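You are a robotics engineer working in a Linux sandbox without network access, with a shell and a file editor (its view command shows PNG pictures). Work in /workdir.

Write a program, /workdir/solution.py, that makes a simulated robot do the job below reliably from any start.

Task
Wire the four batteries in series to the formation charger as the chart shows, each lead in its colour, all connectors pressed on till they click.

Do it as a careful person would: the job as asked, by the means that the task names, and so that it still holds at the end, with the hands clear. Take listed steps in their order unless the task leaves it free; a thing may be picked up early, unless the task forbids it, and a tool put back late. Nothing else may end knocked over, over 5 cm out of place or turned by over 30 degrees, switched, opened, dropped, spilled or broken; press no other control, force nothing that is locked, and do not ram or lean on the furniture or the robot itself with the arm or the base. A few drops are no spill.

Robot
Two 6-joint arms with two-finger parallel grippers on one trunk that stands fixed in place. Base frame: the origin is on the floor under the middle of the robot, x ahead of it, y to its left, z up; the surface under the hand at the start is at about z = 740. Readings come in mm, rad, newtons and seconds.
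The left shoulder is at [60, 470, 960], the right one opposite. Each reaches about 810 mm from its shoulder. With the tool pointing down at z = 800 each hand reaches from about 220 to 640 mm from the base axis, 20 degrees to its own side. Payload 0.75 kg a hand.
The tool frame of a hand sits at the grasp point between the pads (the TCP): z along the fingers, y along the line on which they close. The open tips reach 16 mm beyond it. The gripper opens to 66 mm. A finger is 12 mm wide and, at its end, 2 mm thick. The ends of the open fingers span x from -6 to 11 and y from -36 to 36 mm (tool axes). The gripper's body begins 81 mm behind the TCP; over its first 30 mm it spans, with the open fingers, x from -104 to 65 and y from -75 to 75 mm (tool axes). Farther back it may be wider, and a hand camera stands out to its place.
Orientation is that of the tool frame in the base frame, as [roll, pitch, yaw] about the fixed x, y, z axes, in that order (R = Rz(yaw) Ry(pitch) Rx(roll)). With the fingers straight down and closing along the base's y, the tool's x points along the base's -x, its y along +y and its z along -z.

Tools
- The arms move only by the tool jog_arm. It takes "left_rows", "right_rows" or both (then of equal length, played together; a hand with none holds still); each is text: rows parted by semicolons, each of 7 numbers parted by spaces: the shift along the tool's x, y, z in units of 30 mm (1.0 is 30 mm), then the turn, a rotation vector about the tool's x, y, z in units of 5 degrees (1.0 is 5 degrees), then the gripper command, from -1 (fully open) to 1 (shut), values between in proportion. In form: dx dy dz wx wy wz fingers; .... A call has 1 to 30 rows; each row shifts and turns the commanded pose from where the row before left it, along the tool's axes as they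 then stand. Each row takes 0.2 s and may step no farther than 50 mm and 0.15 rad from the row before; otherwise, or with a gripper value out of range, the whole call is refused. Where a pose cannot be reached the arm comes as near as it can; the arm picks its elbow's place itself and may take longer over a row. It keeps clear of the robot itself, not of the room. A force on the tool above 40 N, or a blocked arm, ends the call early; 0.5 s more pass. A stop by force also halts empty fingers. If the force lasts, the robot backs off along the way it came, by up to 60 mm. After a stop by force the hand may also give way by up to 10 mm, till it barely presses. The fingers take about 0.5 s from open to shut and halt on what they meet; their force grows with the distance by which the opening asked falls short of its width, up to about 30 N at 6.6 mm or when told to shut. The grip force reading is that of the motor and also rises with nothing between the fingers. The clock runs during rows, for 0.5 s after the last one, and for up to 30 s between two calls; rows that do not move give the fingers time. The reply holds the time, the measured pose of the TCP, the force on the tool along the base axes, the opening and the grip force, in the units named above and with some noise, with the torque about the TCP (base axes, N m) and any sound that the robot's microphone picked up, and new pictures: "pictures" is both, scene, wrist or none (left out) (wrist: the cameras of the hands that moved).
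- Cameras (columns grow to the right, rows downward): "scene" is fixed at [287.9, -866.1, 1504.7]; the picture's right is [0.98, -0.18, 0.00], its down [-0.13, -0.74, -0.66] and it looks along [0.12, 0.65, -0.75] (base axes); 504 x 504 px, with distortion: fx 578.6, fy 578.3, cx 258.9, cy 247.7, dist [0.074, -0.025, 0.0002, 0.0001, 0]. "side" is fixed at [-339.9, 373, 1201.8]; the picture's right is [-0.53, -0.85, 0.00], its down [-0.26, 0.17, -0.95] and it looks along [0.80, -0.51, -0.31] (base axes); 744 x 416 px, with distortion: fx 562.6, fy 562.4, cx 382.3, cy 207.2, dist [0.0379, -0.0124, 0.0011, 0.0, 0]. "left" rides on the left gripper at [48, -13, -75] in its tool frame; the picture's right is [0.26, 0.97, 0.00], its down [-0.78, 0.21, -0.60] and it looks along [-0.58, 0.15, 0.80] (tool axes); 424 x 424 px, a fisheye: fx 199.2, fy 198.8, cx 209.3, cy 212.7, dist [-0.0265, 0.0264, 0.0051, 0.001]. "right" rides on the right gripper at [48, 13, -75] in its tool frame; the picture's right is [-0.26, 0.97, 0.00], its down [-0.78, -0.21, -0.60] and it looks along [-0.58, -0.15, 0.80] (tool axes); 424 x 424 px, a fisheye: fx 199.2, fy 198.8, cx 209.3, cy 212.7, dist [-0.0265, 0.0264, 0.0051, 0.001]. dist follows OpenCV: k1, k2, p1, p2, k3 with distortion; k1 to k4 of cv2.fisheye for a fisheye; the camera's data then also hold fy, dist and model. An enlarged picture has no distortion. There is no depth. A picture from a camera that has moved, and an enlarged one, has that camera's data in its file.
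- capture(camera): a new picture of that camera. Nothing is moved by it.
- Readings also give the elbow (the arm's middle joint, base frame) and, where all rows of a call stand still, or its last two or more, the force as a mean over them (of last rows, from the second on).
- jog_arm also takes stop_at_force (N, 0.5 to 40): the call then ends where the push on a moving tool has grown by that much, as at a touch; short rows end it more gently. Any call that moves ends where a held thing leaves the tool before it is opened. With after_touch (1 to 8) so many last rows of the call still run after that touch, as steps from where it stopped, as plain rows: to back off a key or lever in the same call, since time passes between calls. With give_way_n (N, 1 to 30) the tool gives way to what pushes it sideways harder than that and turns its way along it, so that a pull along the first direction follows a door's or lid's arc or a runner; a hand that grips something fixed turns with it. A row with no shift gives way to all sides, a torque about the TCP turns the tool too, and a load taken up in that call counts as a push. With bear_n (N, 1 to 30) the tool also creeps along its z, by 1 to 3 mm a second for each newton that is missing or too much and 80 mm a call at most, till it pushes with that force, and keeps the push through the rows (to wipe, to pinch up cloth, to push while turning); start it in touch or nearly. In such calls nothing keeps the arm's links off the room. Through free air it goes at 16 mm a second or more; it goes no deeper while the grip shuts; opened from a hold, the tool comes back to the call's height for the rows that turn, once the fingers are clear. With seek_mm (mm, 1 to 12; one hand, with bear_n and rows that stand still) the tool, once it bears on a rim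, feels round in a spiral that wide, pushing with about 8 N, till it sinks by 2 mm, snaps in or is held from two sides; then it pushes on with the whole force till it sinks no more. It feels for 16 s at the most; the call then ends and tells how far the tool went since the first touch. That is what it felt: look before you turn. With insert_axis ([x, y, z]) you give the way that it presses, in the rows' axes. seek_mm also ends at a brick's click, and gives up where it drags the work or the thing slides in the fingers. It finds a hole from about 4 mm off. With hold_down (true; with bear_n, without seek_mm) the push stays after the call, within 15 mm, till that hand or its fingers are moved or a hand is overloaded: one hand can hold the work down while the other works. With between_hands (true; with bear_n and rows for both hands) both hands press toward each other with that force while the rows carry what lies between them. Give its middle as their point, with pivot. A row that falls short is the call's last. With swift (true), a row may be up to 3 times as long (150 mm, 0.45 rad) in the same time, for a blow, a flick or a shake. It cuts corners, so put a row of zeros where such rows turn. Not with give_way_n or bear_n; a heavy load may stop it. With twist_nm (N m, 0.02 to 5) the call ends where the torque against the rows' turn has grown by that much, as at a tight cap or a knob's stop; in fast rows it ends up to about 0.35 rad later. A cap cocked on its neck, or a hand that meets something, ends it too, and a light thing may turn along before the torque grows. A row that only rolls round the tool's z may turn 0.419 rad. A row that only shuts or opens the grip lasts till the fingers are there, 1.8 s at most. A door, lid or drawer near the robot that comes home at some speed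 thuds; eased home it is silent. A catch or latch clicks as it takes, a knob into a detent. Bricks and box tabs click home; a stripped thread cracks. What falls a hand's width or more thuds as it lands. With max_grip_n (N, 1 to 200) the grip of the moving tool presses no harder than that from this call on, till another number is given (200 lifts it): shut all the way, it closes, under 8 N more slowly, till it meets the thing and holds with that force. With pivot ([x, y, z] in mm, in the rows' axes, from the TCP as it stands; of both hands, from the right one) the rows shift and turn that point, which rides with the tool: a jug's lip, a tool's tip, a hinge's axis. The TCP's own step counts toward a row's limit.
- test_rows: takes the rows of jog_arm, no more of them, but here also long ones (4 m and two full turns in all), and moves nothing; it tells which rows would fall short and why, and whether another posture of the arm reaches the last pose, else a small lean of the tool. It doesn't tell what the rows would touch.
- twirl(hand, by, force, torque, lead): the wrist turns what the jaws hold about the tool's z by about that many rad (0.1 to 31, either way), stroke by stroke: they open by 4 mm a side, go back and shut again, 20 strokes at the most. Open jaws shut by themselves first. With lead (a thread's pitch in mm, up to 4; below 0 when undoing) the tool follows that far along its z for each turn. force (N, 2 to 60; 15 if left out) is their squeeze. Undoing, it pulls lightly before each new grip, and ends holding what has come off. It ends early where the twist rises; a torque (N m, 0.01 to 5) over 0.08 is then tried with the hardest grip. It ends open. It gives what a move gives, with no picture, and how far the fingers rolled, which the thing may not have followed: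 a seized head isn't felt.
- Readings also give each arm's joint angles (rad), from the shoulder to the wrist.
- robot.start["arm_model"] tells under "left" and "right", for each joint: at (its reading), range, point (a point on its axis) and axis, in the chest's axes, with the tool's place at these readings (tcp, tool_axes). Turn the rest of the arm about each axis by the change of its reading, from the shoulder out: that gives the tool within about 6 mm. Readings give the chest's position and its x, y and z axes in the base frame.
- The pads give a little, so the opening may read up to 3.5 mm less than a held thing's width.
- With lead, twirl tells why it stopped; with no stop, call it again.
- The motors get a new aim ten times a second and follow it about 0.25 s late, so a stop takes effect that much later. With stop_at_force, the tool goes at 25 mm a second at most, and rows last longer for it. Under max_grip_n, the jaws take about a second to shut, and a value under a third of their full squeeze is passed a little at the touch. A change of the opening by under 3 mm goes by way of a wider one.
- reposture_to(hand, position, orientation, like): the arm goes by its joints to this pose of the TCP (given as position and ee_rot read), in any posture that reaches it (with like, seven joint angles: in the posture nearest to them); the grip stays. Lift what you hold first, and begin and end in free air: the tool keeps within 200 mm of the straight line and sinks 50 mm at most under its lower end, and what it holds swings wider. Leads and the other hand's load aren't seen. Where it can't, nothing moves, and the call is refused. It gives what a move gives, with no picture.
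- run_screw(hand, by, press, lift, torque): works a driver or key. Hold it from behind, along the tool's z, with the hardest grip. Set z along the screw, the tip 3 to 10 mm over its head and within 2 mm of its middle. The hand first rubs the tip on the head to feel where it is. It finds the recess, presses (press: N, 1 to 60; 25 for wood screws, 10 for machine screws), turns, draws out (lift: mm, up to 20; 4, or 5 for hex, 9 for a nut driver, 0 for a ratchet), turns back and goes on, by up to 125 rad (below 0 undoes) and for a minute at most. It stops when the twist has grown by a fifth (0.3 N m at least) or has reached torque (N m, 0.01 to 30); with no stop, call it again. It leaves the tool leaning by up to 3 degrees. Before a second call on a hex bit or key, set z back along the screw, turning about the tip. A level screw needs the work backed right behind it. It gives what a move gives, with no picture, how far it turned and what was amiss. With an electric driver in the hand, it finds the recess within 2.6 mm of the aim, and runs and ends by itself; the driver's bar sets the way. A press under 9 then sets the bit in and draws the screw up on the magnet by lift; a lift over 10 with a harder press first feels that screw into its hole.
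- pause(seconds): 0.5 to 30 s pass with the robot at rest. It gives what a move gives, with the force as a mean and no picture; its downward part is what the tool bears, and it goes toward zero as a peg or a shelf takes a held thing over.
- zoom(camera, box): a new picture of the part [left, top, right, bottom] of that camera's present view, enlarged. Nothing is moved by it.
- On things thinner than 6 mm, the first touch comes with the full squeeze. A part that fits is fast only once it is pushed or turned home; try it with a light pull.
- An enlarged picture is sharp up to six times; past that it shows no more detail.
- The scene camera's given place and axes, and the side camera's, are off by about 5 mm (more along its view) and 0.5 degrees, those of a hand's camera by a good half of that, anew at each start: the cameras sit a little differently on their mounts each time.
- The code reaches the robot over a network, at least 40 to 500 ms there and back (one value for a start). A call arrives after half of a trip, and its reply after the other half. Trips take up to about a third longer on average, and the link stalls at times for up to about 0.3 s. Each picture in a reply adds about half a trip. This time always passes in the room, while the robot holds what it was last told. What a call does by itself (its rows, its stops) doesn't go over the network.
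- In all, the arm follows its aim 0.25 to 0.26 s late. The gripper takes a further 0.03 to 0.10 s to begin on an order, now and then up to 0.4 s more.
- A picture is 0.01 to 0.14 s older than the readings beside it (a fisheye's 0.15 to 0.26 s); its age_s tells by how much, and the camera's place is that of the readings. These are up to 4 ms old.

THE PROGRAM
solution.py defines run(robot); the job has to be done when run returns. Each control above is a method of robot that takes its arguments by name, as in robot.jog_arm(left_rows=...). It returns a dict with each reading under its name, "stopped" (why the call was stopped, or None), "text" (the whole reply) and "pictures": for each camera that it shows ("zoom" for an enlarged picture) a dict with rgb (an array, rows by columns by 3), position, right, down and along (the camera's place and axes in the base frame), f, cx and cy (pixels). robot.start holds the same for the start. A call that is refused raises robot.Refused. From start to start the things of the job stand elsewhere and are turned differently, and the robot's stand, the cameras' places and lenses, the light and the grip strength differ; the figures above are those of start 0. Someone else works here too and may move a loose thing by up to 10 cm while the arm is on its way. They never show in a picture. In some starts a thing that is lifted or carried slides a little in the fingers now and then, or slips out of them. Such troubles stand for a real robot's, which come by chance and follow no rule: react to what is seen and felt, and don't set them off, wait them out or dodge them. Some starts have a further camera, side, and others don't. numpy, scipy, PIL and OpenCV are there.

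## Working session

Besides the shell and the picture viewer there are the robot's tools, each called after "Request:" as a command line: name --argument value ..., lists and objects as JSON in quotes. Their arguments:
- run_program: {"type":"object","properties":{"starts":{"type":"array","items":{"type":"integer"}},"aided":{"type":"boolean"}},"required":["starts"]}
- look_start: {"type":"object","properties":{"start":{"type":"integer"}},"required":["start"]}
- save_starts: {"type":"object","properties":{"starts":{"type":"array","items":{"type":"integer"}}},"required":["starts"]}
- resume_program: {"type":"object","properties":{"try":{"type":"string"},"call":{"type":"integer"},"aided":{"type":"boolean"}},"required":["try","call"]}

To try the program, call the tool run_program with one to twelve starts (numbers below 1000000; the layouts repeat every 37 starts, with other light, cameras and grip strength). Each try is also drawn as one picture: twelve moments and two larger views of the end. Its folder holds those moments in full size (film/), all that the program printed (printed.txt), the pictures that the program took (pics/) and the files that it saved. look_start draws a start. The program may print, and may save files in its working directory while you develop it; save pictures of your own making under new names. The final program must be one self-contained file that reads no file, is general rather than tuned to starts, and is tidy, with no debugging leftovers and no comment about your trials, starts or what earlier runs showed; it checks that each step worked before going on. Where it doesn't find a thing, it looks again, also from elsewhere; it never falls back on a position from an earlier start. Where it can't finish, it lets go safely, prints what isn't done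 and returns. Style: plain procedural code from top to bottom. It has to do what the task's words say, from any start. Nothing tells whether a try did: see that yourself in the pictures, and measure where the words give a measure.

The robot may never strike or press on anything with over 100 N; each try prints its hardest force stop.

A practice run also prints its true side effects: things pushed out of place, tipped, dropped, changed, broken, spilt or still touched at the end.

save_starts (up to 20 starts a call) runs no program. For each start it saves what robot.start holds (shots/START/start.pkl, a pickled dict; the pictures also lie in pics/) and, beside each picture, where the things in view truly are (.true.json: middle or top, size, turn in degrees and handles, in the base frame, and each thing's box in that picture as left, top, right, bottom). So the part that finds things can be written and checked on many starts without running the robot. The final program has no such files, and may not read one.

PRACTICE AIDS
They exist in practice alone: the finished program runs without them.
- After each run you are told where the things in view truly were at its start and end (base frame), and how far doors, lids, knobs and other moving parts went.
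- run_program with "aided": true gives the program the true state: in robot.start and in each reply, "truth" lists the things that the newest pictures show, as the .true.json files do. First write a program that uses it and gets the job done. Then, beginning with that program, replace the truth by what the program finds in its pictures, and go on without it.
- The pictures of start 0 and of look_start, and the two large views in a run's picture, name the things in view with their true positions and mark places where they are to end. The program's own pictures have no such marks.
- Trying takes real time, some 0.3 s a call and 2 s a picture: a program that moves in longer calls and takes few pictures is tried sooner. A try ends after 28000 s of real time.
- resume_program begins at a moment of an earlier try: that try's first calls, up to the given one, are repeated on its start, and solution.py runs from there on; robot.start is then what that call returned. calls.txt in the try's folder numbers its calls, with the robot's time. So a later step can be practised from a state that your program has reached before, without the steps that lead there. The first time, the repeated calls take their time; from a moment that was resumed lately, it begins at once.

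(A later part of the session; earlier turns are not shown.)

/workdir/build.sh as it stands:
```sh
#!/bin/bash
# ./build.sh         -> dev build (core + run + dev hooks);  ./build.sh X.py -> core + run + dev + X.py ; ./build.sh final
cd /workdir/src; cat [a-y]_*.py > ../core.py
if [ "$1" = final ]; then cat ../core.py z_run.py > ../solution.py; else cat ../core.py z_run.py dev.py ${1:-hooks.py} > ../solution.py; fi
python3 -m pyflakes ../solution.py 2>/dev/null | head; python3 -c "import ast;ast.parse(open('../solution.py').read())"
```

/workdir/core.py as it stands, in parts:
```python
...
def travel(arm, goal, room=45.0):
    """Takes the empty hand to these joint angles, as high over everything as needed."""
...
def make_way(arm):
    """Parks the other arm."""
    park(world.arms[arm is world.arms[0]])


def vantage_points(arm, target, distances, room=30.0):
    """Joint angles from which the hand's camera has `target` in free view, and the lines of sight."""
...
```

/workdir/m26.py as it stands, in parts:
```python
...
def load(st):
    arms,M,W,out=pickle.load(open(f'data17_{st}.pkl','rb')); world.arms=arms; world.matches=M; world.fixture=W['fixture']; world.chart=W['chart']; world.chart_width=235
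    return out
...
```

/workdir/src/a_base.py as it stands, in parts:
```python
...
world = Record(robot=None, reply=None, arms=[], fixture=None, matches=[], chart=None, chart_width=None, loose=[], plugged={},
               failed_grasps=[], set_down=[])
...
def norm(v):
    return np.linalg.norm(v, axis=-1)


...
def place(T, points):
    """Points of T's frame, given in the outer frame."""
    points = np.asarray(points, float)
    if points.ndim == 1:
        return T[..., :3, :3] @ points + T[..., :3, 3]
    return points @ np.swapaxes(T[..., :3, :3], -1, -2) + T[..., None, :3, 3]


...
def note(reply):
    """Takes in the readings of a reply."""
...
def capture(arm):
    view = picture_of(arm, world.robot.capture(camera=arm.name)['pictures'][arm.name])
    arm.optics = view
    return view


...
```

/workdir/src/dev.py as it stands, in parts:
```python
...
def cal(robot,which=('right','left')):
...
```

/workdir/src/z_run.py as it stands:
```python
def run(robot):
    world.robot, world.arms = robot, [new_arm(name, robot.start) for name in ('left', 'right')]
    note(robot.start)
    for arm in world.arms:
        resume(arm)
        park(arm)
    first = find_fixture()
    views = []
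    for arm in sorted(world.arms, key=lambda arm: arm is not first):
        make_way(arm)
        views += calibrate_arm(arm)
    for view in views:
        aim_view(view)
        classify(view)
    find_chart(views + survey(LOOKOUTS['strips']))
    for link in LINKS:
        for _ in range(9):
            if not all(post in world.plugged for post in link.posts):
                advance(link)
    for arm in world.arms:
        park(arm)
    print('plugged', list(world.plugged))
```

Request:
run_program --starts '[0,1,2,3,4,5,6,7,8,9,10,11]'

```text
start 0: the program ran to its end; ended at 198 s after 105 calls; force stops 0; side effects: none; picture: runs/018_start0/film.png
truly, at the start (base frame, mm): red lead middle [507.0, 180.0, 768.0]; red connector middle [438.0, 232.0, 756.0], turned 63.0 degrees; red connector middle [540.0, 55.0, 756.0], turned 117.0 degrees; black lead middle [363.0, -355.0, 749.0]; black connector middle [274.0, -423.0, 756.0], turned 53.0 degrees; black connector middle [479.0, -379.0, 756.0], turned 169.0 degrees; black lead middle [379.0, -419.0, 749.0]; black connector middle [284.0, -479.0, 756.0], turned 112.0 degrees; black connector middle [489.0, -431.0, 756.0], turned 91.0 degrees; black lead middle [370.0, -541.0, 752.0]; black connector middle [499.0, -565.0, 756.0], turned -162.0 degrees; black connector middle [286.0, -539.0, 756.0], turned 123.0 degrees; blue lead middle [549.0, 257.0, 752.0]; blue connector middle [467.0, 180.0, 756.0], turned 15.0 degrees; blue connector middle [505.0, 326.0, 756.0], turned 8.0 degrees; wiring chart middle [732.0, -81.0, 873.0], turned -78.0 degrees
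truly, at the end (base frame, mm): red lead middle [507.0, 180.0, 768.0]; red connector middle [438.0, 232.0, 756.0], turned 63.0 degrees; red connector middle [540.0, 55.0, 756.0], turned 117.0 degrees; black lead middle [363.0, -355.0, 749.0]; black connector middle [274.0, -423.0, 756.0], turned 53.0 degrees; black connector middle [479.0, -379.0, 756.0], turned 169.0 degrees; black lead middle [379.0, -419.0, 749.0]; black connector middle [284.0, -479.0, 756.0], turned 112.0 degrees; black connector middle [489.0, -431.0, 756.0], turned 91.0 degrees; black lead middle [370.0, -541.0, 752.0]; black connector middle [499.0, -565.0, 756.0], turned -162.0 degrees; black connector middle [286.0, -539.0, 756.0], turned 123.0 degrees; blue lead middle [549.0, 257.0, 752.0]; blue connector middle [467.0, 180.0, 756.0], turned 15.0 degrees; blue connector middle [505.0, 326.0, 756.0], turned 8.0 degrees; wiring chart middle [732.0, -81.0, 873.0], turned -78.0 degrees

start 1: the program ran to its end; ended at 242 s after 108 calls; force stops 0; side effects: none; picture: runs/018_start1/film.png
truly, at the start (base frame, mm): red lead middle [583.0, 346.0, 765.0]; red connector middle [598.0, 467.0, 756.0], turned -142.0 degrees; red connector middle [635.0, 279.0, 756.0], turned -128.0 degrees; black lead middle [302.0, -28.0, 749.0]; black connector middle [350.0, 34.0, 756.0], turned 145.0 degrees; black connector middle [321.0, -62.0, 756.0], turned -77.0 degrees; black lead middle [442.0, -330.0, 759.0]; black connector middle [332.0, -327.0, 756.0], turned -95.0 degrees; black connector middle [540.0, -279.0, 756.0], turned -61.0 degrees; black lead middle [410.0, -365.0, 755.0]; black connector middle [322.0, -385.0, 756.0], turned -179.0 degrees; black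 connector middle [529.0, -341.0, 756.0], turned 146.0 degrees; blue lead middle [482.0, 418.0, 749.0]; blue connector middle [387.0, 361.0, 756.0], turned 83.0 degrees; blue connector middle [569.0, 371.0, 757.0], turned 84.0 degrees
truly, at the end (base frame, mm): red lead middle [583.0, 346.0, 765.0]; red connector middle [598.0, 467.0, 756.0], turned -142.0 degrees; red connector middle [635.0, 279.0, 756.0], turned -128.0 degrees; black lead middle [302.0, -28.0, 749.0]; black connector middle [350.0, 34.0, 756.0], turned 145.0 degrees; black connector middle [321.0, -62.0, 756.0], turned -77.0 degrees; black lead middle [442.0, -330.0, 759.0]; black connector middle [332.0, -327.0, 756.0], turned -95.0 degrees; black connector middle [540.0, -279.0, 756.0], turned -61.0 degrees; black lead middle [410.0, -365.0, 755.0]; black connector middle [322.0, -385.0, 756.0], turned -179.0 degrees; black connector middle [529.0, -341.0, 756.0], turned 146.0 degrees; blue lead middle [482.0, 418.0, 749.0]; blue connector middle [387.0, 361.0, 756.0], turned 83.0 degrees; blue connector middle [569.0, 371.0, 757.0], turned 84.0 degrees; wiring chart middle [781.0, 52.0, 873.0], turned -87.0 degrees

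start 2: the program ran to its end; ended at 211 s after 104 calls; force stops 0; side effects: none; picture: runs/018_start2/film.png
truly, at the start (base frame, mm): red lead middle [501.0, 306.0, 758.0]; red connector middle [476.0, 234.0, 756.0], turned 4.0 degrees; red connector middle [449.0, 298.0, 756.0], turned 101.0 degrees; black lead middle [512.0, -487.0, 749.0]; black connector middle [557.0, -378.0, 756.0], turned -65.0 degrees; black connector middle [435.0, -522.0, 756.0], turned -77.0 degrees; black lead middle [602.0, -442.0, 753.0]; black connector middle [667.0, -341.0, 756.0], turned 170.0 degrees; black connector middle [542.0, -520.0, 756.0], turned -66.0 degrees; black lead middle [365.0, -502.0, 754.0]; black connector middle [277.0, -532.0, 756.0], turned 157.0 degrees; black connector middle [487.0, -483.0, 756.0], turned -128.0 degrees; blue lead middle [374.0, 238.0, 758.0]; blue connector middle [283.0, 222.0, 756.0], turned -105.0 degrees; blue connector middle [489.0, 266.0, 756.0], turned 131.0 degrees; knurled thumb nut middle [350.0, -640.0, 750.0], turned -90.0 degrees
truly, at the end (base frame, mm): red lead middle [501.0, 306.0, 758.0]; red connector middle [476.0, 234.0, 756.0], turned 4.0 degrees; red connector middle [449.0, 298.0, 756.0], turned 101.0 degrees; black lead middle [512.0, -487.0, 749.0]; black connector middle [557.0, -378.0, 756.0], turned -65.0 degrees; black connector middle [435.0, -522.0, 756.0], turned -77.0 degrees; black lead middle [602.0, -442.0, 753.0]; black connector middle [667.0, -341.0, 756.0], turned 170.0 degrees; black connector middle [542.0, -520.0, 756.0], turned -66.0 degrees; black lead middle [365.0, -502.0, 754.0]; black connector middle [277.0, -532.0, 756.0], turned 157.0 degrees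; black connector middle [487.0, -483.0, 756.0], turned -128.0 degrees; blue lead middle [374.0, 238.0, 758.0]; blue connector middle [283.0, 222.0, 756.0], turned -105.0 degrees; blue connector middle [489.0, 266.0, 756.0], turned 131.0 degrees; wiring chart middle [754.0, -63.0, 873.0], turned -75.0 degrees

start 3: the program ran to its end; ended at 224 s after 105 calls; force stops 0; side effects: none; picture: runs/018_start3/film.png
truly, at the start (base frame, mm): red lead middle [408.0, 333.0, 756.0]; red connector middle [324.0, 316.0, 756.0], turned 166.0 degrees; red connector middle [529.0, 361.0, 756.0], turned -113.0 degrees; black lead middle [388.0, -249.0, 749.0]; black connector middle [331.0, -278.0, 756.0], turned -174.0 degrees; black connector middle [461.0, -190.0, 756.0], turned -48.0 degrees; black lead middle [434.0, -283.0, 749.0]; black connector middle [334.0, -328.0, 756.0], turned 34.0 degrees; black connector middle [538.0, -283.0, 756.0], turned -138.0 degrees; black lead middle [551.0, -127.0, 802.0]; black connector middle [567.0, -171.0, 757.0], turned 177.0 degrees; black connector middle [590.0, -129.0, 757.0], turned 80.0 degrees; blue lead middle [450.0, 423.0, 756.0]; blue connector middle [335.0, 371.0, 756.0], turned 57.0 degrees; blue connector middle [541.0, 416.0, 756.0], turned -8.0 degrees
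truly, at the end (base frame, mm): red lead middle [408.0, 333.0, 756.0]; red connector middle [324.0, 316.0, 756.0], turned 166.0 degrees; red connector middle [529.0, 361.0, 756.0], turned -113.0 degrees; black lead middle [388.0, -249.0, 749.0]; black connector middle [331.0, -278.0, 756.0], turned -174.0 degrees; black connector middle [461.0, -190.0, 756.0], turned -48.0 degrees; black lead middle [434.0, -283.0, 749.0]; black connector middle [334.0, -328.0, 756.0], turned 34.0 degrees; black connector middle [538.0, -283.0, 756.0], turned -138.0 degrees; black lead middle [551.0, -127.0, 802.0]; black connector middle [567.0, -171.0, 757.0], turned 177.0 degrees; black connector middle [590.0, -129.0, 757.0], turned 80.0 degrees; blue lead middle [450.0, 423.0, 756.0]; blue connector middle [335.0, 371.0, 756.0], turned 57.0 degrees; blue connector middle [541.0, 416.0, 756.0], turned -8.0 degrees; wiring chart middle [784.0, 47.0, 873.0], turned -76.0 degrees

start 4: the program ran to its end; ended at 205 s after 105 calls; force stops 0; side effects: none; picture: runs/018_start4/film.png
truly, at the start (base frame, mm): red lead middle [478.0, 331.0, 749.0]; red connector middle [374.0, 267.0, 756.0], turned 19.0 degrees; red connector middle [579.0, 311.0, 756.0], turned 141.0 degrees; black lead middle [496.0, -271.0, 749.0]; black connector middle [427.0, -334.0, 756.0], turned 74.0 degrees; black connector middle [578.0, -280.0, 756.0], turned -120.0 degrees; black lead middle [469.0, -272.0, 752.0]; black connector middle [532.0, -296.0, 756.0], turned -64.0 degrees; black connector middle [376.0, -251.0, 756.0], turned 165.0 degrees; black lead middle [465.0, -389.0, 796.0]; black connector middle [390.0, -410.0, 751.0], turned 164.0 degrees;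 black connector middle [544.0, -411.0, 751.0], turned 41.0 degrees; blue lead middle [485.0, 364.0, 751.0]; blue connector middle [384.0, 322.0, 756.0], turned 14.0 degrees; blue connector middle [588.0, 366.0, 756.0], turned -134.0 degrees
truly, at the end (base frame, mm): red lead middle [478.0, 331.0, 749.0]; red connector middle [374.0, 267.0, 756.0], turned 19.0 degrees; red connector middle [579.0, 311.0, 756.0], turned 141.0 degrees; black lead middle [496.0, -271.0, 749.0]; black connector middle [427.0, -334.0, 756.0], turned 74.0 degrees; black connector middle [578.0, -280.0, 756.0], turned -120.0 degrees; black lead middle [469.0, -272.0, 752.0]; black connector middle [532.0, -296.0, 756.0], turned -64.0 degrees; black connector middle [376.0, -251.0, 756.0], turned 165.0 degrees; black lead middle [465.0, -389.0, 796.0]; black connector middle [390.0, -410.0, 751.0], turned 164.0 degrees; black connector middle [544.0, -411.0, 751.0], turned 41.0 degrees; blue lead middle [485.0, 364.0, 751.0]; blue connector middle [384.0, 322.0, 756.0], turned 14.0 degrees; blue connector middle [588.0, 366.0, 756.0], turned -134.0 degrees; knurled thumb nut middle [450.0, -540.0, 750.0], turned -90.0 degrees

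start 5: the program ran to its end; ended at 228 s after 119 calls; force stops 0; side effects: none; picture: runs/018_start5/film.png
truly, at the start (base frame, mm): red lead middle [612.0, 135.0, 756.0]; red connector middle [606.0, 6.0, 756.0], turned 121.0 degrees; black lead middle [398.0, -345.0, 753.0]; black connector middle [324.0, -374.0, 756.0], turned -172.0 degrees; black connector middle [529.0, -329.0, 757.0], turned -153.0 degrees; black lead middle [401.0, -540.0, 752.0]; black connector middle [345.0, -439.0, 756.0], turned -92.0 degrees; black connector middle [491.0, -526.0, 756.0], turned -109.0 degrees; black lead middle [371.0, -335.0, 755.0]; black connector middle [310.0, -223.0, 756.0], turned -61.0 degrees; black connector middle [431.0, -342.0, 756.0], turned -83.0 degrees; blue lead middle [456.0, 287.0, 750.0]; blue connector middle [334.0, 271.0, 756.0], turned 48.0 degrees
truly, at the end (base frame, mm): red lead middle [612.0, 135.0, 756.0]; red connector middle [602.0, 212.0, 756.0], turned 54.0 degrees; red connector middle [606.0, 6.0, 756.0], turned 121.0 degrees; black lead middle [398.0, -345.0, 753.0]; black connector middle [324.0, -374.0, 756.0], turned -172.0 degrees; black connector middle [529.0, -329.0, 757.0], turned -153.0 degrees; black lead middle [401.0, -540.0, 752.0]; black connector middle [345.0, -439.0, 756.0], turned -92.0 degrees; black connector middle [491.0, -526.0, 756.0], turned -109.0 degrees; black lead middle [371.0, -335.0, 755.0]; black connector middle [310.0, -223.0, 756.0], turned -61.0 degrees; black connector middle [431.0, -342.0, 756.0], turned -83.0 degrees; blue lead middle [456.0, 287.0, 750.0]; blue connector middle [334.0, 271.0, 756.0], turned 48.0 degrees; blue connector middle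 [539.0, 317.0, 756.0], turned -63.0 degrees; wiring chart middle [846.0, -29.0, 873.0], turned -86.0 degrees

start 6: the program ran to its end; ended at 231 s after 104 calls; force stops 0; side effects: none; picture: runs/018_start6/film.png
truly, at the start (base frame, mm): red lead middle [362.0, 324.0, 748.0]; red connector middle [275.0, 317.0, 756.0], turned -73.0 degrees; red connector middle [478.0, 361.0, 756.0], turned -143.0 degrees; black lead middle [542.0, -281.0, 751.0]; black connector middle [595.0, -229.0, 756.0], turned 112.0 degrees; black connector middle [514.0, -371.0, 756.0], turned -68.0 degrees; black lead middle [500.0, -259.0, 755.0]; black connector middle [583.0, -341.0, 756.0], turned -154.0 degrees; black connector middle [438.0, -198.0, 756.0], turned 105.0 degrees; black lead middle [417.0, -413.0, 748.0]; black connector middle [456.0, -419.0, 756.0], turned 25.0 degrees; black connector middle [314.0, -412.0, 756.0], turned -61.0 degrees; blue lead middle [495.0, 457.0, 750.0]; blue connector middle [495.0, 347.0, 756.0], turned 72.0 degrees; blue connector middle [544.0, 456.0, 756.0], turned 115.0 degrees; wiring chart middle [741.0, 36.0, 873.0], turned -78.0 degrees
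truly, at the end (base frame, mm): red lead middle [362.0, 324.0, 748.0]; red connector middle [275.0, 317.0, 756.0], turned -73.0 degrees; red connector middle [478.0, 361.0, 756.0], turned -143.0 degrees; black lead middle [542.0, -281.0, 751.0]; black connector middle [595.0, -229.0, 756.0], turned 112.0 degrees; black connector middle [514.0, -371.0, 756.0], turned -68.0 degrees; black lead middle [500.0, -259.0, 755.0]; black connector middle [583.0, -341.0, 756.0], turned -154.0 degrees; black connector middle [438.0, -198.0, 756.0], turned 105.0 degrees; black lead middle [417.0, -413.0, 748.0]; black connector middle [456.0, -419.0, 756.0], turned 25.0 degrees; black connector middle [314.0, -412.0, 756.0], turned -61.0 degrees; blue lead middle [495.0, 457.0, 750.0]; blue connector middle [495.0, 347.0, 756.0], turned 72.0 degrees; blue connector middle [544.0, 456.0, 756.0], turned 115.0 degrees; knurled thumb nut middle [350.0, -490.0, 750.0], turned -90.0 degrees

start 7: the program ran to its end; ended at 203 s after 106 calls; force stops 0; side effects: none; picture: runs/018_start7/film.png
truly, at the start (base frame, mm): red lead middle [421.0, 224.0, 754.0]; red connector middle [325.0, 215.0, 756.0], turned -151.0 degrees; red connector middle [528.0, 263.0, 756.0], turned -78.0 degrees; black lead middle [428.0, -371.0, 758.0]; black connector middle [329.0, -371.0, 756.0], turned -179.0 degrees; black connector middle [514.0, -322.0, 757.0], turned -47.0 degrees; black lead middle [412.0, -388.0, 754.0]; black connector middle [333.0, -429.0, 756.0], turned -147.0 degrees; black connector middle [542.0, -386.0, 757.0], turned 171.0 degrees; black lead middle [416.0, -427.0, 749.0]; black connector middle [324.0, -484.0, 756.0], turned 105.0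 degrees; black connector middle [529.0, -440.0, 756.0], turned 112.0 degrees; blue lead middle [416.0, 314.0, 750.0]; blue connector middle [331.0, 272.0, 756.0], turned -131.0 degrees; blue connector middle [494.0, 296.0, 751.0], turned 51.0 degrees; knurled thumb nut middle [400.0, -590.0, 750.0], turned -90.0 degrees
truly, at the end (base frame, mm): red lead middle [421.0, 224.0, 754.0]; red connector middle [325.0, 215.0, 756.0], turned -151.0 degrees; red connector middle [528.0, 263.0, 756.0], turned -78.0 degrees; black lead middle [428.0, -371.0, 758.0]; black connector middle [329.0, -371.0, 756.0], turned -179.0 degrees; black connector middle [514.0, -322.0, 757.0], turned -47.0 degrees; black lead middle [412.0, -388.0, 754.0]; black connector middle [333.0, -429.0, 756.0], turned -147.0 degrees; black connector middle [542.0, -386.0, 757.0], turned 171.0 degrees; black lead middle [416.0, -427.0, 749.0]; black connector middle [324.0, -484.0, 756.0], turned 105.0 degrees; black connector middle [529.0, -440.0, 756.0], turned 112.0 degrees; blue lead middle [416.0, 314.0, 750.0]; blue connector middle [331.0, 272.0, 756.0], turned -131.0 degrees; blue connector middle [494.0, 296.0, 751.0], turned 51.0 degrees; wiring chart middle [768.0, -89.0, 873.0], turned -89.0 degrees

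start 8: the program ran to its end; ended at 213 s after 109 calls; force stops 0; side effects: none; picture: runs/018_start8/film.png
truly, at the start (base frame, mm): red lead middle [375.0, 334.0, 758.0]; red connector middle [263.0, 325.0, 756.0], turned -84.0 degrees; red connector middle [472.0, 360.0, 756.0], turned 22.0 degrees; black lead middle [368.0, -237.0, 752.0]; black connector middle [274.0, -272.0, 756.0], turned -164.0 degrees; black connector middle [476.0, -231.0, 756.0], turned 92.0 degrees; black lead middle [404.0, -372.0, 765.0]; black connector middle [411.0, -423.0, 756.0], turned -160.0 degrees; black connector middle [445.0, -390.0, 756.0], turned 43.0 degrees; black lead middle [368.0, -360.0, 748.0]; black connector middle [274.0, -383.0, 756.0], turned -42.0 degrees; black connector middle [479.0, -339.0, 756.0], turned -156.0 degrees; blue lead middle [384.0, 394.0, 753.0]; blue connector middle [283.0, 369.0, 756.0], turned 120.0 degrees; blue connector middle [490.0, 417.0, 756.0], turned -71.0 degrees
truly, at the end (base frame, mm): red lead middle [375.0, 334.0, 758.0]; red connector middle [263.0, 325.0, 756.0], turned -84.0 degrees; red connector middle [472.0, 360.0, 756.0], turned 22.0 degrees; black lead middle [368.0, -237.0, 752.0]; black connector middle [274.0, -272.0, 756.0], turned -164.0 degrees; black connector middle [476.0, -231.0, 756.0], turned 92.0 degrees; black lead middle [404.0, -372.0, 765.0]; black connector middle [411.0, -423.0, 756.0], turned -160.0 degrees; black connector middle [445.0, -390.0, 756.0], turned 43.0 degrees; black lead middle [368.0, -360.0, 748.0]; black connector middle [274.0, -383.0, 756.0], turned -42.0 degrees; black connector middle [479.0, -339.0, 756.0], turned -156.0 degrees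; blue lead middle [384.0, 394.0, 753.0]; blue connector middle [283.0, 369.0, 756.0], turned 120.0 degrees; blue connector middle [490.0, 417.0, 756.0], turned -71.0 degrees; knurled thumb nut middle [350.0, -490.0, 750.0], turned -90.0 degrees

start 9: the program ran to its end; ended at 232 s after 121 calls; force stops 0; side effects: none; picture: runs/018_start9/film.png
truly, at the start (base frame, mm): red lead middle [662.0, 220.0, 750.0]; red connector middle [607.0, 210.0, 756.0], turned -81.0 degrees; red connector middle [660.0, 235.0, 756.0], turned 99.0 degrees; black lead middle [347.0, -430.0, 753.0]; black connector middle [274.0, -474.0, 756.0], turned 148.0 degrees; black connector middle [479.0, -429.0, 756.0], turned 154.0 degrees; black lead middle [360.0, -460.0, 750.0]; black connector middle [368.0, -487.0, 756.0], turned 153.0 degrees; black connector middle [376.0, -551.0, 756.0], turned 83.0 degrees; black lead middle [512.0, -504.0, 753.0]; black connector middle [520.0, -603.0, 756.0], turned -150.0 degrees; black connector middle [506.0, -392.0, 756.0], turned 0.0 degrees; blue lead middle [376.0, 206.0, 749.0]; blue connector middle [284.0, 171.0, 756.0], turned 77.0 degrees; blue connector middle [488.0, 216.0, 756.0], turned -128.0 degrees
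truly, at the end (base frame, mm): red lead middle [662.0, 220.0, 750.0]; red connector middle [607.0, 210.0, 756.0], turned -81.0 degrees; red connector middle [660.0, 235.0, 756.0], turned 99.0 degrees; black lead middle [347.0, -430.0, 753.0]; black connector middle [274.0, -474.0, 756.0], turned 148.0 degrees; black connector middle [479.0, -429.0, 756.0], turned 154.0 degrees; black lead middle [360.0, -460.0, 750.0]; black connector middle [368.0, -487.0, 756.0], turned 153.0 degrees; black connector middle [376.0, -551.0, 756.0], turned 83.0 degrees; black lead middle [512.0, -504.0, 753.0]; black connector middle [520.0, -603.0, 756.0], turned -150.0 degrees; black connector middle [506.0, -392.0, 756.0], turned 0.0 degrees; blue lead middle [376.0, 206.0, 749.0]; blue connector middle [284.0, 171.0, 756.0], turned 77.0 degrees; blue connector middle [488.0, 216.0, 756.0], turned -128.0 degrees; wiring chart middle [761.0, -220.0, 873.0], turned -78.0 degrees

start 10: the program ran to its end; ended at 230 s after 107 calls; force stops 0; side effects: none; picture: runs/018_start10/film.png
truly, at the start (base frame, mm): red lead middle [421.0, 268.0, 749.0]; red connector middle [324.0, 217.0, 756.0], turned 4.0 degrees; red connector middle [529.0, 261.0, 756.0], turned -172.0 degrees; black lead middle [448.0, -333.0, 752.0]; black connector middle [324.0, -373.0, 756.0], turned 13.0 degrees; black connector middle [529.0, -329.0, 756.0], turned -62.0 degrees; black lead middle [447.0, -374.0, 753.0]; black connector middle [334.0, -429.0, 756.0], turned 72.0 degrees; black connector middle [539.0, -384.0, 756.0], turned 64.0 degrees; black lead middle [448.0, -476.0, 749.0]; black connector middle [324.0, -483.0, 756.0], turned -8.0 degrees; black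 connector middle [528.0, -440.0, 756.0], turned -87.0 degrees; blue lead middle [458.0, 314.0, 751.0]; blue connector middle [334.0, 271.0, 756.0], turned -4.0 degrees; blue connector middle [539.0, 315.0, 756.0], turned 67.0 degrees
truly, at the end (base frame, mm): red lead middle [421.0, 268.0, 749.0]; red connector middle [324.0, 217.0, 756.0], turned 4.0 degrees; red connector middle [529.0, 261.0, 756.0], turned -172.0 degrees; black lead middle [448.0, -333.0, 752.0]; black connector middle [324.0, -373.0, 756.0], turned 13.0 degrees; black connector middle [529.0, -329.0, 756.0], turned -62.0 degrees; black lead middle [447.0, -374.0, 753.0]; black connector middle [334.0, -429.0, 756.0], turned 72.0 degrees; black connector middle [539.0, -384.0, 756.0], turned 64.0 degrees; black lead middle [448.0, -476.0, 749.0]; black connector middle [324.0, -483.0, 756.0], turned -8.0 degrees; black connector middle [528.0, -440.0, 756.0], turned -87.0 degrees; blue lead middle [458.0, 314.0, 751.0]; blue connector middle [334.0, 271.0, 756.0], turned -4.0 degrees; blue connector middle [539.0, 315.0, 756.0], turned 67.0 degrees; knurled thumb nut middle [400.0, -590.0, 750.0], turned -90.0 degrees

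start 11: the program ran to its end; ended at 225 s after 104 calls; force stops 0; side effects: none; picture: runs/018_start11/film.png
truly, at the start (base frame, mm): red lead middle [470.0, 281.0, 749.0]; red connector middle [374.0, 217.0, 756.0], turned 25.0 degrees; red connector middle [579.0, 261.0, 756.0], turned 162.0 degrees; black lead middle [483.0, -334.0, 758.0]; black connector middle [375.0, -374.0, 756.0], turned 98.0 degrees; black connector middle [579.0, -328.0, 756.0], turned 3.0 degrees; black lead middle [495.0, -415.0, 757.0]; black connector middle [383.0, -428.0, 756.0], turned -81.0 degrees; black connector middle [588.0, -383.0, 756.0], turned 15.0 degrees; black lead middle [459.0, -435.0, 760.0]; black connector middle [375.0, -485.0, 756.0], turned 145.0 degrees; black connector middle [579.0, -439.0, 756.0], turned 111.0 degrees; blue lead middle [487.0, 294.0, 755.0]; blue connector middle [384.0, 271.0, 756.0], turned -72.0 degrees; blue connector middle [589.0, 316.0, 756.0], turned 107.0 degrees; knurled thumb nut middle [450.0, -590.0, 750.0], turned -90.0 degrees
truly, at the end (base frame, mm): red lead middle [470.0, 281.0, 749.0]; red connector middle [374.0, 217.0, 756.0], turned 25.0 degrees; red connector middle [579.0, 261.0, 756.0], turned 162.0 degrees; black lead middle [483.0, -334.0, 758.0]; black connector middle [375.0, -374.0, 756.0], turned 98.0 degrees; black connector middle [579.0, -328.0, 756.0], turned 3.0 degrees; black lead middle [495.0, -415.0, 757.0]; black connector middle [383.0, -428.0, 756.0], turned -81.0 degrees; black connector middle [588.0, -383.0, 756.0], turned 15.0 degrees; black lead middle [459.0, -435.0, 760.0]; black connector middle [375.0, -485.0, 756.0], turned 145.0 degrees;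 black connector middle [579.0, -439.0, 756.0], turned 111.0 degrees; blue lead middle [487.0, 294.0, 755.0]; blue connector middle [384.0, 271.0, 756.0], turned -72.0 degrees; blue connector middle [589.0, 316.0, 756.0], turned 107.0 degrees; wiring chart middle [765.0, -85.0, 873.0], turned -101.0 degrees
```

```bash
cd /workdir; tail -n 3 runs/018_*/log.txt | cut -c1-200
```

```text
==> runs/018_start0/log.txt <==
fixture [ 429.13 -143.73] 0.82 85.1
cpu 11.655387146 98.33455157279968
done 12.137343848 201.93714213371277 197.9

==> runs/018_start1/log.txt <==
fixture [469.4    1.72] -0.06 109.6
cpu 11.957735795 119.66116261482239
done 12.525430252 242.2443859577179 242.1

==> runs/018_start10/log.txt <==
fixture [473.84 -93.89] 0.76 100.2
cpu 11.612673816 104.86918616294861
done 12.197756786 226.73323822021484 230.3

==> runs/018_start11/log.txt <==
fixture [522.99 -97.27] 0.46 94.3
cpu 12.007348003 110.60496997833252
done 12.562407739 227.51704216003418 224.6

==> runs/018_start2/log.txt <==
fixture [ 426.62 -150.72] 0.27 92.7
cpu 11.669296061 103.51475238800049
done 12.203363061 213.61601948738098 211.1

==> runs/018_start3/log.txt <==
fixture [469.24  -0.22] -0.39 97.7
cpu 13.697799313 105.93587946891785
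done 14.246360714 228.23068952560425 223.9

==> runs/018_start4/log.txt <==
fixture [535.01 -53.41] -0.42 90.0
cpu 13.441781098 94.22763180732727
done 13.940709193 196.75825595855713 205.2

==> runs/018_start5/log.txt <==
fixture [ 469.99 -103.62] -0.78 116.3
cpu 10.73329778 119.26905465126038
done 11.303024265 224.52668714523315 227.7

==> runs/018_start6/log.txt <==
fixture [429.94  -1.13] -0.34 100.1
cpu 13.758768841 106.2856810092926
done 14.409609899 224.85659766197205 230.6

==> runs/018_start7/log.txt <==
fixture [ 472.11 -103.45] -0.59 87.3
cpu 12.218621951 86.94903182983398
done 12.757492075 188.41792798042297 202.6

==> runs/018_start8/log.txt <==
fixture [426.11   4.55] 0.5 89.3
cpu 11.323921391 91.30840921401978
done 11.954916636 205.38020420074463 213.0

==> runs/018_start9/log.txt <==
fixture [ 423.89 -203.11] -0.22 109.2
cpu 13.425076948 129.3363401889801
done 13.993603705 241.85278129577637 231.5
```

```bash
cd /workdir && cat > m30.py <<'E'
import pickle,numpy as np
np.set_printoptions(precision=1,suppress=True,linewidth=220)
for st in range(12):
    D=pickle.load(open(f'runs/018_start{st}/fric.pkl','rb'))
    for post in dict.fromkeys(d[0] for d in D):
        E=[d for d in D if d[0]==post]; b,a,r=(np.array([d[k] for d in E]) for k in(1,2,4)); rest=np.array([d[3] for d in E])
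        mv=(r-b)[:-1]; lead=(a-r)[:-1]; o=[]
        for j in range(6):
            up=lead[mv[:,j]>.001,j]*1e3; dn=lead[mv[:,j]<-.001,j]*1e3
            o.append(f"{(up.mean()+dn.mean())/2:5.1f}±{(up.mean()-dn.mean())/2:4.1f}({np.concatenate([up-up.mean(),dn-dn.mean()]).std():.1f})" if len(up) and len(dn) else ' '*15)
        print(st,post[:3],r[0][[1,2,4]],*o,'creep',(r-b)[-1]*1e3)
D=pickle.load(open(f'runs/018_start3/fric.pkl','rb'))
for d in D[:25]: print(d[3],'moved',(d[4]-d[1])*1e3,'lead',(d[2]-d[4])*1e3)
E
python3 m30.py 2>/dev/null
```

```text
0 A+ [1.  0.5 1.6]   1.5± 0.5(2.7) -34.5± 4.3(19.3)  27.9±-8.7(29.6)  -1.4± 0.6(2.6) -21.5±-6.1(14.2)   0.6± 2.0(3.3) creep [ 0.8  2.1 -4.5 -1.4  1.   1.8]
0 cha [0.9 0.6 1.6]   2.2± 1.1(1.6) -38.4± 5.4(23.3)  22.7±-16.0(36.8)   0.3± 2.0(2.5) -16.3±-8.0(19.6)  -0.0± 1.7(2.3) creep [ 0.6  0.5 -1.3 -0.   0.8 -1.3]
1 B- [0.8 1.  1.7]  -2.0± 1.6(1.8) -18.6±14.2(4.2) -10.0± 2.7(5.2)  -1.4± 1.4(2.2)   2.1± 1.1(3.0)  -1.2± 1.7(2.0) creep [-0.2 -1.1 -6.2 -0.8  0.1  0.4]
1 D+ [0.9 0.9 0.7]  -0.7± 1.1(2.3) -21.5±11.4(8.4)  -6.2± 1.7(7.8)  -1.3±-0.8(4.0)  -1.8±-1.8(4.3)  -0.5±-0.4(5.2) creep [ 0.7 -2.1 -4.  -2.1 -0.9  0.9]
2 A+ [0.8 0.9 1.1]   5.5±-1.5(9.2) -39.6±-19.5(52.1)  40.1±-30.5(103.5)  -8.0±-2.0(6.9) -25.7±-26.0(48.5)  22.2± 0.8(23.1) creep [ 0.2 -0.6  4.7 -0.8 -2.3 -1.9]
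2 cha [0.6 1.1 1.1]   0.6± 1.1(2.0) -17.4±12.8(8.5)   4.2± 4.7(6.8) -10.4± 4.3(2.6)  -5.4±-0.1(4.9)  11.8± 1.5(3.0) creep [ 0.6  2.2 -2.2 -0.2 -0.2  0.6]
3 B- [0.5 1.3 1.2]   0.2± 1.2(1.1) -21.4±10.1(8.9)  -4.0± 6.1(3.4)  -1.5± 1.8(2.2)  -2.2± 0.8(3.0)  -0.1± 1.1(2.8) creep [-0.8 -1.1 -5.6  1.2  1.9 -1. ]
3 D+ [0.9 0.8 0.8]   0.1± 1.5(1.2) -24.6±10.7(10.0)   0.7± 2.5(6.1)  -6.4± 1.6(3.6)  -7.2± 0.3(4.2)   2.4± 1.2(3.0) creep [ 0.6 -0.3  1.8  0.2  1.4  0.2]
4 A+ [0.6 1.3 0.9] -41.4± 0.8(3.2) -62.3±11.5(7.2)  58.3± 0.3(12.9)  21.1± 4.0(4.0) -24.6±-1.7(7.4) -49.1± 3.6(5.6) creep [ 0.2  1.9 -2.8 -4.   0.7  5.9]
4 cha [0.8 1.  1.1] -41.6±-0.6(2.5) -39.9± 8.4(8.9)  16.6±-4.1(15.6)  14.5± 0.9(3.0)  -0.3±-4.5(8.0) -45.4± 1.2(3.1) creep [-3.1  1.9 -1.4 -0.7 -3.5 -1.7]
5 B- [0.6 1.3 1.5]  -2.2± 2.8(0.9) -18.7±12.4(3.1)  -8.2± 5.2(3.0)   2.3± 2.0(2.0)   2.7± 2.9(2.0)  -1.7± 0.8(2.5) creep [-0.9 -4.  -2.2 -0.1 -1.9  0.4]
5 D+ [0.9 0.7 1.3]  -0.8± 2.2(1.6) -19.5± 9.0(8.5) -13.6±-1.6(9.7)   3.2± 1.3(2.7)   3.3± 0.7(5.5)  -0.1± 1.0(2.9) creep [-1.5  1.6  5.9 -0.5  0.3 -0.2]
6 A+ [0.4 1.5 1.3]  -2.0± 1.2(1.5)   4.1±14.2(2.0) -10.6± 5.2(3.2)  -0.4± 1.9(2.7) -18.5± 2.4(3.4)  -2.5± 0.5(3.6) creep [ 0.7 -3.   5.2  0.9 -0.2 -0.5]
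6 cha [0.6 1.3 1.4]   0.7± 2.5(1.5)   0.5±14.4(4.7) -10.5± 4.3(3.4)  -0.3± 2.3(2.2) -16.6± 2.9(4.0)   0.7± 2.0(2.5) creep [ 0.4 -6.5  1.6  1.1 -2.2  0.6]
7 B- [0.3 1.7 1.1]   0.4± 2.1(1.2) -17.8±12.0(2.7)  -7.4± 4.2(4.0)  -0.2± 0.3(2.8)  -0.3± 0.2(3.5)   0.1± 1.4(2.3) creep [-0.3  2.4  2.9 -0.2 -0.8 -1.2]
7 D+ [0.8 1.  1. ]  -0.9± 1.5(1.5) -27.1±15.6(5.7)  -6.5± 1.5(5.7)   1.7± 0.6(2.7)  -2.1±-1.2(3.1)  -1.0± 1.1(2.3) creep [-0.6  2.1  3.   0.8 -1.5 -1. ]
8 A+ [-0.4  2.5  0.4]  55.6±-34.8(112.7) 160.5±22.5(278.8) -220.9±-41.6(409.3) -197.0±-23.3(367.5) 206.9±75.4(306.9) -81.8±-41.3(207.1) creep [ 0.5 -4.4  4.2  4.2 -2.5 -0.8]
8 cha [1.  0.7 1.9]  -4.4± 0.5(2.1)  -1.5± 6.5(11.9) -23.6± 5.4(6.1) -30.7± 2.5(2.1)   4.6± 2.5(4.5) -18.4± 3.7(2.0) creep [ 0.4 -4.1 -2.8  1.2  1.   0.4]
9 B- [0.1 2.1 1. ]  -1.4± 1.0(2.0) -11.0± 9.5(2.1) -11.0± 5.0(3.7)   1.6± 1.8(2.1)   0.8± 1.5(3.5)  -2.4± 0.3(2.5) creep [ 0.9 -1.6 -4.6 -0.9  2.1  0.5]
9 D+ [0.7 1.1 1.4]  -0.5± 1.3(1.7) -20.8±11.5(9.5) -10.1± 2.0(5.8)  -0.2± 0.8(2.2)   1.5±-0.3(4.5)  -0.1± 1.2(2.4) creep [-0.5 -4.3  1.5 -1.   0.1 -0.1]
10 A+ [0.7 1.1 1.2]  -1.6± 2.6(1.7) -18.8±12.6(7.8) -24.2± 6.2(6.8)  -0.3± 0.4(3.1)   9.8± 2.7(4.8)  -8.4± 1.1(4.4) creep [ 0.2  2.1  2.2 -0.9  1.2  2.1]
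10 cha [0.6 1.3 0.9]  -0.5± 1.1(2.4) -14.9±11.9(6.4) -28.4± 7.0(6.3)   3.3±-0.7(2.6)   9.2± 2.1(4.3)  -8.2±-1.5(3.7) creep [ 0.8 -2.1 -3.1  0.   2.4  2. ]
11 B- [0.5 1.4 1.2]   0.3± 1.5(2.0) -18.8± 9.6(8.8)  -7.8± 1.9(4.9)  -0.4± 0.8(2.8)   1.1± 0.2(4.5)  -0.7± 2.3(3.0) creep [-0.9  5.5  0.6 -0.2  0.9  1. ]
11 D+ [1.  0.6 1.2]  -0.8± 1.2(2.1) -27.0±10.4(12.3)  -7.4±-4.3(13.8)   2.5± 1.0(2.4)  -1.9±-1.7(7.4)  -1.9± 1.2(3.4) creep [-0.2 -2.6 -0.1 -1.7  0.9  0.9]
0 moved [10.4  5.9  3.9  4.1 -7.2 15.9] lead [-1.4 -6.9  2.2  7.3 -2.7 -4.6]
0 moved [-19.6   1.1 -19.4  -7.9  15.7  -4.8] lead [  0.7 -40.   -5.1  -5.   -4.8  -1.5]
0 moved [  2.4   4.1   1.   11.6   3.2 -20. ] lead [ 0.7 -7.3 -1.7  0.7  1.1 -5.4]
0 moved [  0.4   5.8  14.1 -11.9   3.7  17.5] lead [ -0.9 -10.1   8.5  -5.3  -7.   -1.1]
1 moved [-1.8 -1.4 -4.4  4.3  1.7 -0.9] lead [ -2.3 -26.1 -13.1   0.7   1.6  -3.5]
3 moved [-4.3  8.8  2.   6.  -4.4  1.5] lead [ 0.1 -8.3  0.1 -1.7 -0.9  5.1]
0 moved [-3.4 -2.  -5.5  3.7  1.1  1.8] lead [ -0.8 -27.2 -12.2   1.    1.5   4.1]
3 moved [-6.1  5.2 -3.1  6.2 -4.5 -7.1] lead [ -0.7  -5.8 -12.7  -2.9  -0.9   1. ]
3 moved [ 26.7 -19.8 -10.7 -13.1  -9.6   9.3] lead [  1.1 -38.3  -5.1  -4.3 -10.2   0.6]
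0 moved [-19.8   3.4  -0.7  -1.   -2.7 -18.6] lead [ 0.7 -9.8 -1.8 -1.1 -4.9 -5.2]
0 moved [ 8.1  4.6  3.7  1.9  1.5 -2.6] lead [ 1.2 -9.4  5.8  0.3 -4.1  2.1]
3 moved [ 11.   -6.7  20.4 -11.6   8.1  14.2] lead [  2.3 -39.4   7.4  -4.7  -3.3  -1.9]
3 moved [-3.3  7.7 -5.7 -4.8 -4.2 -3.9] lead [-2.4 -7.6 -9.1 -0.1 -1.7 -1. ]
0 moved [-3.5  7.  -5.6 -0.   2.6  2.5] lead [ -1.8  -6.4 -10.7  -4.4   0.5   4.1]
3 moved [ 0.5  0.7  0.4  0.5  5.2 -0.7] lead [  4.1 -28.7   0.4  -4.8  -2.6   4.4]
0 moved [ 4.7  1.8  7.8  3.4 -5.8  3.5] lead [ 1.8 -1.5 -5.  -0.   1.5  3.4]
3 moved [  1.9   4.6  -7.6   0.4  -1.9 -12.2] lead [  2.2 -27.2  -8.7  -2.9  -6.2  -0.8]
3 moved [  4.5 -33.9  -3.9   4.3 -11.7   2.6] lead [  2.1 -30.8  -9.7   0.   -0.7  -1.6]
3 moved [ -1.3  -1.   17.9  -0.1   5.8 -10.4] lead [ -1.6 -32.9  -0.4  -2.   -1.6   1.1]
1 moved [ -0.2   9.4 -11.8  -4.5  12.5  18.3] lead [  0.6  -6.5 -12.1  -2.3   1.6   3.5]
3 moved [ 3.1  0.1 -6.4  2.9  6.9  4.5] lead [  1.4 -30.3  -8.2  -0.7  -1.6  -0.8]
1 moved [-1.1 -0.9  1.7 -0.7  2.  -0.9] lead [ -2.5 -27.6   1.2  -2.    1.1  -2.6]
0 moved [ 2.6 -0.6 -5.5  2.5  0.5 -1. ] lead [  2.9 -30.1 -11.4   0.   -5.3  -2.9]
3 moved [-5.3 -1.5 -4.2  5.7  1.  -6.8] lead [ -0.8 -27.3 -13.1  -0.8   2.8   1.4]
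40 moved [-0.8 -1.1 -5.6  1.2  1.9 -1. ] lead [ -0.1 -26.3  -7.5  -2.    0.9   2.4]
```

```bash
cd /workdir && cat > src/exp.py <<'E'
def run(robot):
    import sys; sys.stdout=open('log.txt','w',buffering=1); t0=time.time(); global send
    s0=send
    def send(arm,aims,rest=1,**k):
        a0=arm.aim; r=s0(arm,aims,rest,**k); t=world.reply['text']
        print(arm.name[0],len(aims),'lead',((arm.aim-arm.read)*1e3).round(),'max',np.max(aims,0).round(2) if len(aims) else '', 'min',np.min(aims,0).round(2) if len(aims) else '',t.split('\n')[0][:200]); return r
    V=cal(robot)
    L,R=world.arms; make_way(L)
    q,sight=vantage_points(L,place(world.fixture,(0,215,828)),[150,200],room=45)
    sc=q*(3,2,2,1,1.5,.6); ch=[np.argmin(sight[:,2])]; ok=(sight[:,2]<-.75)&(abs(q[:,5])<2.4)
    for _ in range(3): ch.append((norm(sc[:,None]-sc[ch]).min(1)*ok).argmax())
    for k in ch:
        travel(L,q[k],60)
    print(world.reply['text'])
    for k in range(8):
        r=note(robot.pause(seconds=1) if k<5 else robot.capture(camera='left')); print(r['left_position'],r['left_ee_rot'],r['left_joint angles'],r['left_elbow'],(L.read*1e3).round(1))
E
./build.sh exp.py
```

```text
(no output)
```

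Request:
run_program --starts '[4]'

```text
start 4: the program crashed; ended at 130 s after 55 calls; force stops 0; side effects: none; picture: runs/019_start4/film.png
truly, at the start (base frame, mm): red lead middle [478.0, 331.0, 749.0]; red connector middle [374.0, 267.0, 756.0], turned 19.0 degrees; red connector middle [579.0, 311.0, 756.0], turned 141.0 degrees; black lead middle [496.0, -271.0, 749.0]; black connector middle [427.0, -334.0, 756.0], turned 74.0 degrees; black connector middle [578.0, -280.0, 756.0], turned -120.0 degrees; black lead middle [469.0, -272.0, 752.0]; black connector middle [532.0, -296.0, 756.0], turned -64.0 degrees; black connector middle [376.0, -251.0, 756.0], turned 165.0 degrees; black lead middle [465.0, -389.0, 796.0]; black connector middle [390.0, -410.0, 751.0], turned 164.0 degrees; black connector middle [544.0, -411.0, 751.0], turned 41.0 degrees; blue lead middle [485.0, 364.0, 751.0]; blue connector middle [384.0, 322.0, 756.0], turned 14.0 degrees; blue connector middle [588.0, 366.0, 756.0], turned -134.0 degrees
truly, at the end (base frame, mm): red lead middle [478.0, 331.0, 749.0]; red connector middle [374.0, 267.0, 756.0], turned 19.0 degrees; red connector middle [579.0, 311.0, 756.0], turned 141.0 degrees; black lead middle [496.0, -271.0, 749.0]; black connector middle [427.0, -334.0, 756.0], turned 74.0 degrees; black connector middle [578.0, -280.0, 756.0], turned -120.0 degrees; black lead middle [469.0, -272.0, 752.0]; black connector middle [532.0, -296.0, 756.0], turned -64.0 degrees; black connector middle [376.0, -251.0, 756.0], turned 165.0 degrees; black lead middle [465.0, -389.0, 796.0]; black connector middle [390.0, -410.0, 751.0], turned 164.0 degrees; black connector middle [544.0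, -411.0, 751.0], turned 41.0 degrees; blue lead middle [485.0, 364.0, 751.0]; blue connector middle [384.0, 322.0, 756.0], turned 14.0 degrees; blue connector middle [588.0, 366.0, 756.0], turned -134.0 degrees; knurled thumb nut middle [450.0, -540.0, 750.0], turned -90.0 degrees
Traceback (most recent call last):
  File "solution.py", line 1458, in run
    r=note(robot.pause(seconds=1) if k<5 else robot.capture(camera='left')); print(r['left_position'],r['left_ee_rot'],r['left_joint angles'],r['left_elbow'],(L.read*1e3).round(1))
  File "solution.py", line 183, in note
    R = Rotation.from_euler('xyz', reply[arm.name + '_ee_rot']).as_matrix()
                                   ~~~~~^^^^^^^^^^^^^^^^^^^^^^
KeyError: 'left_ee_rot'
```

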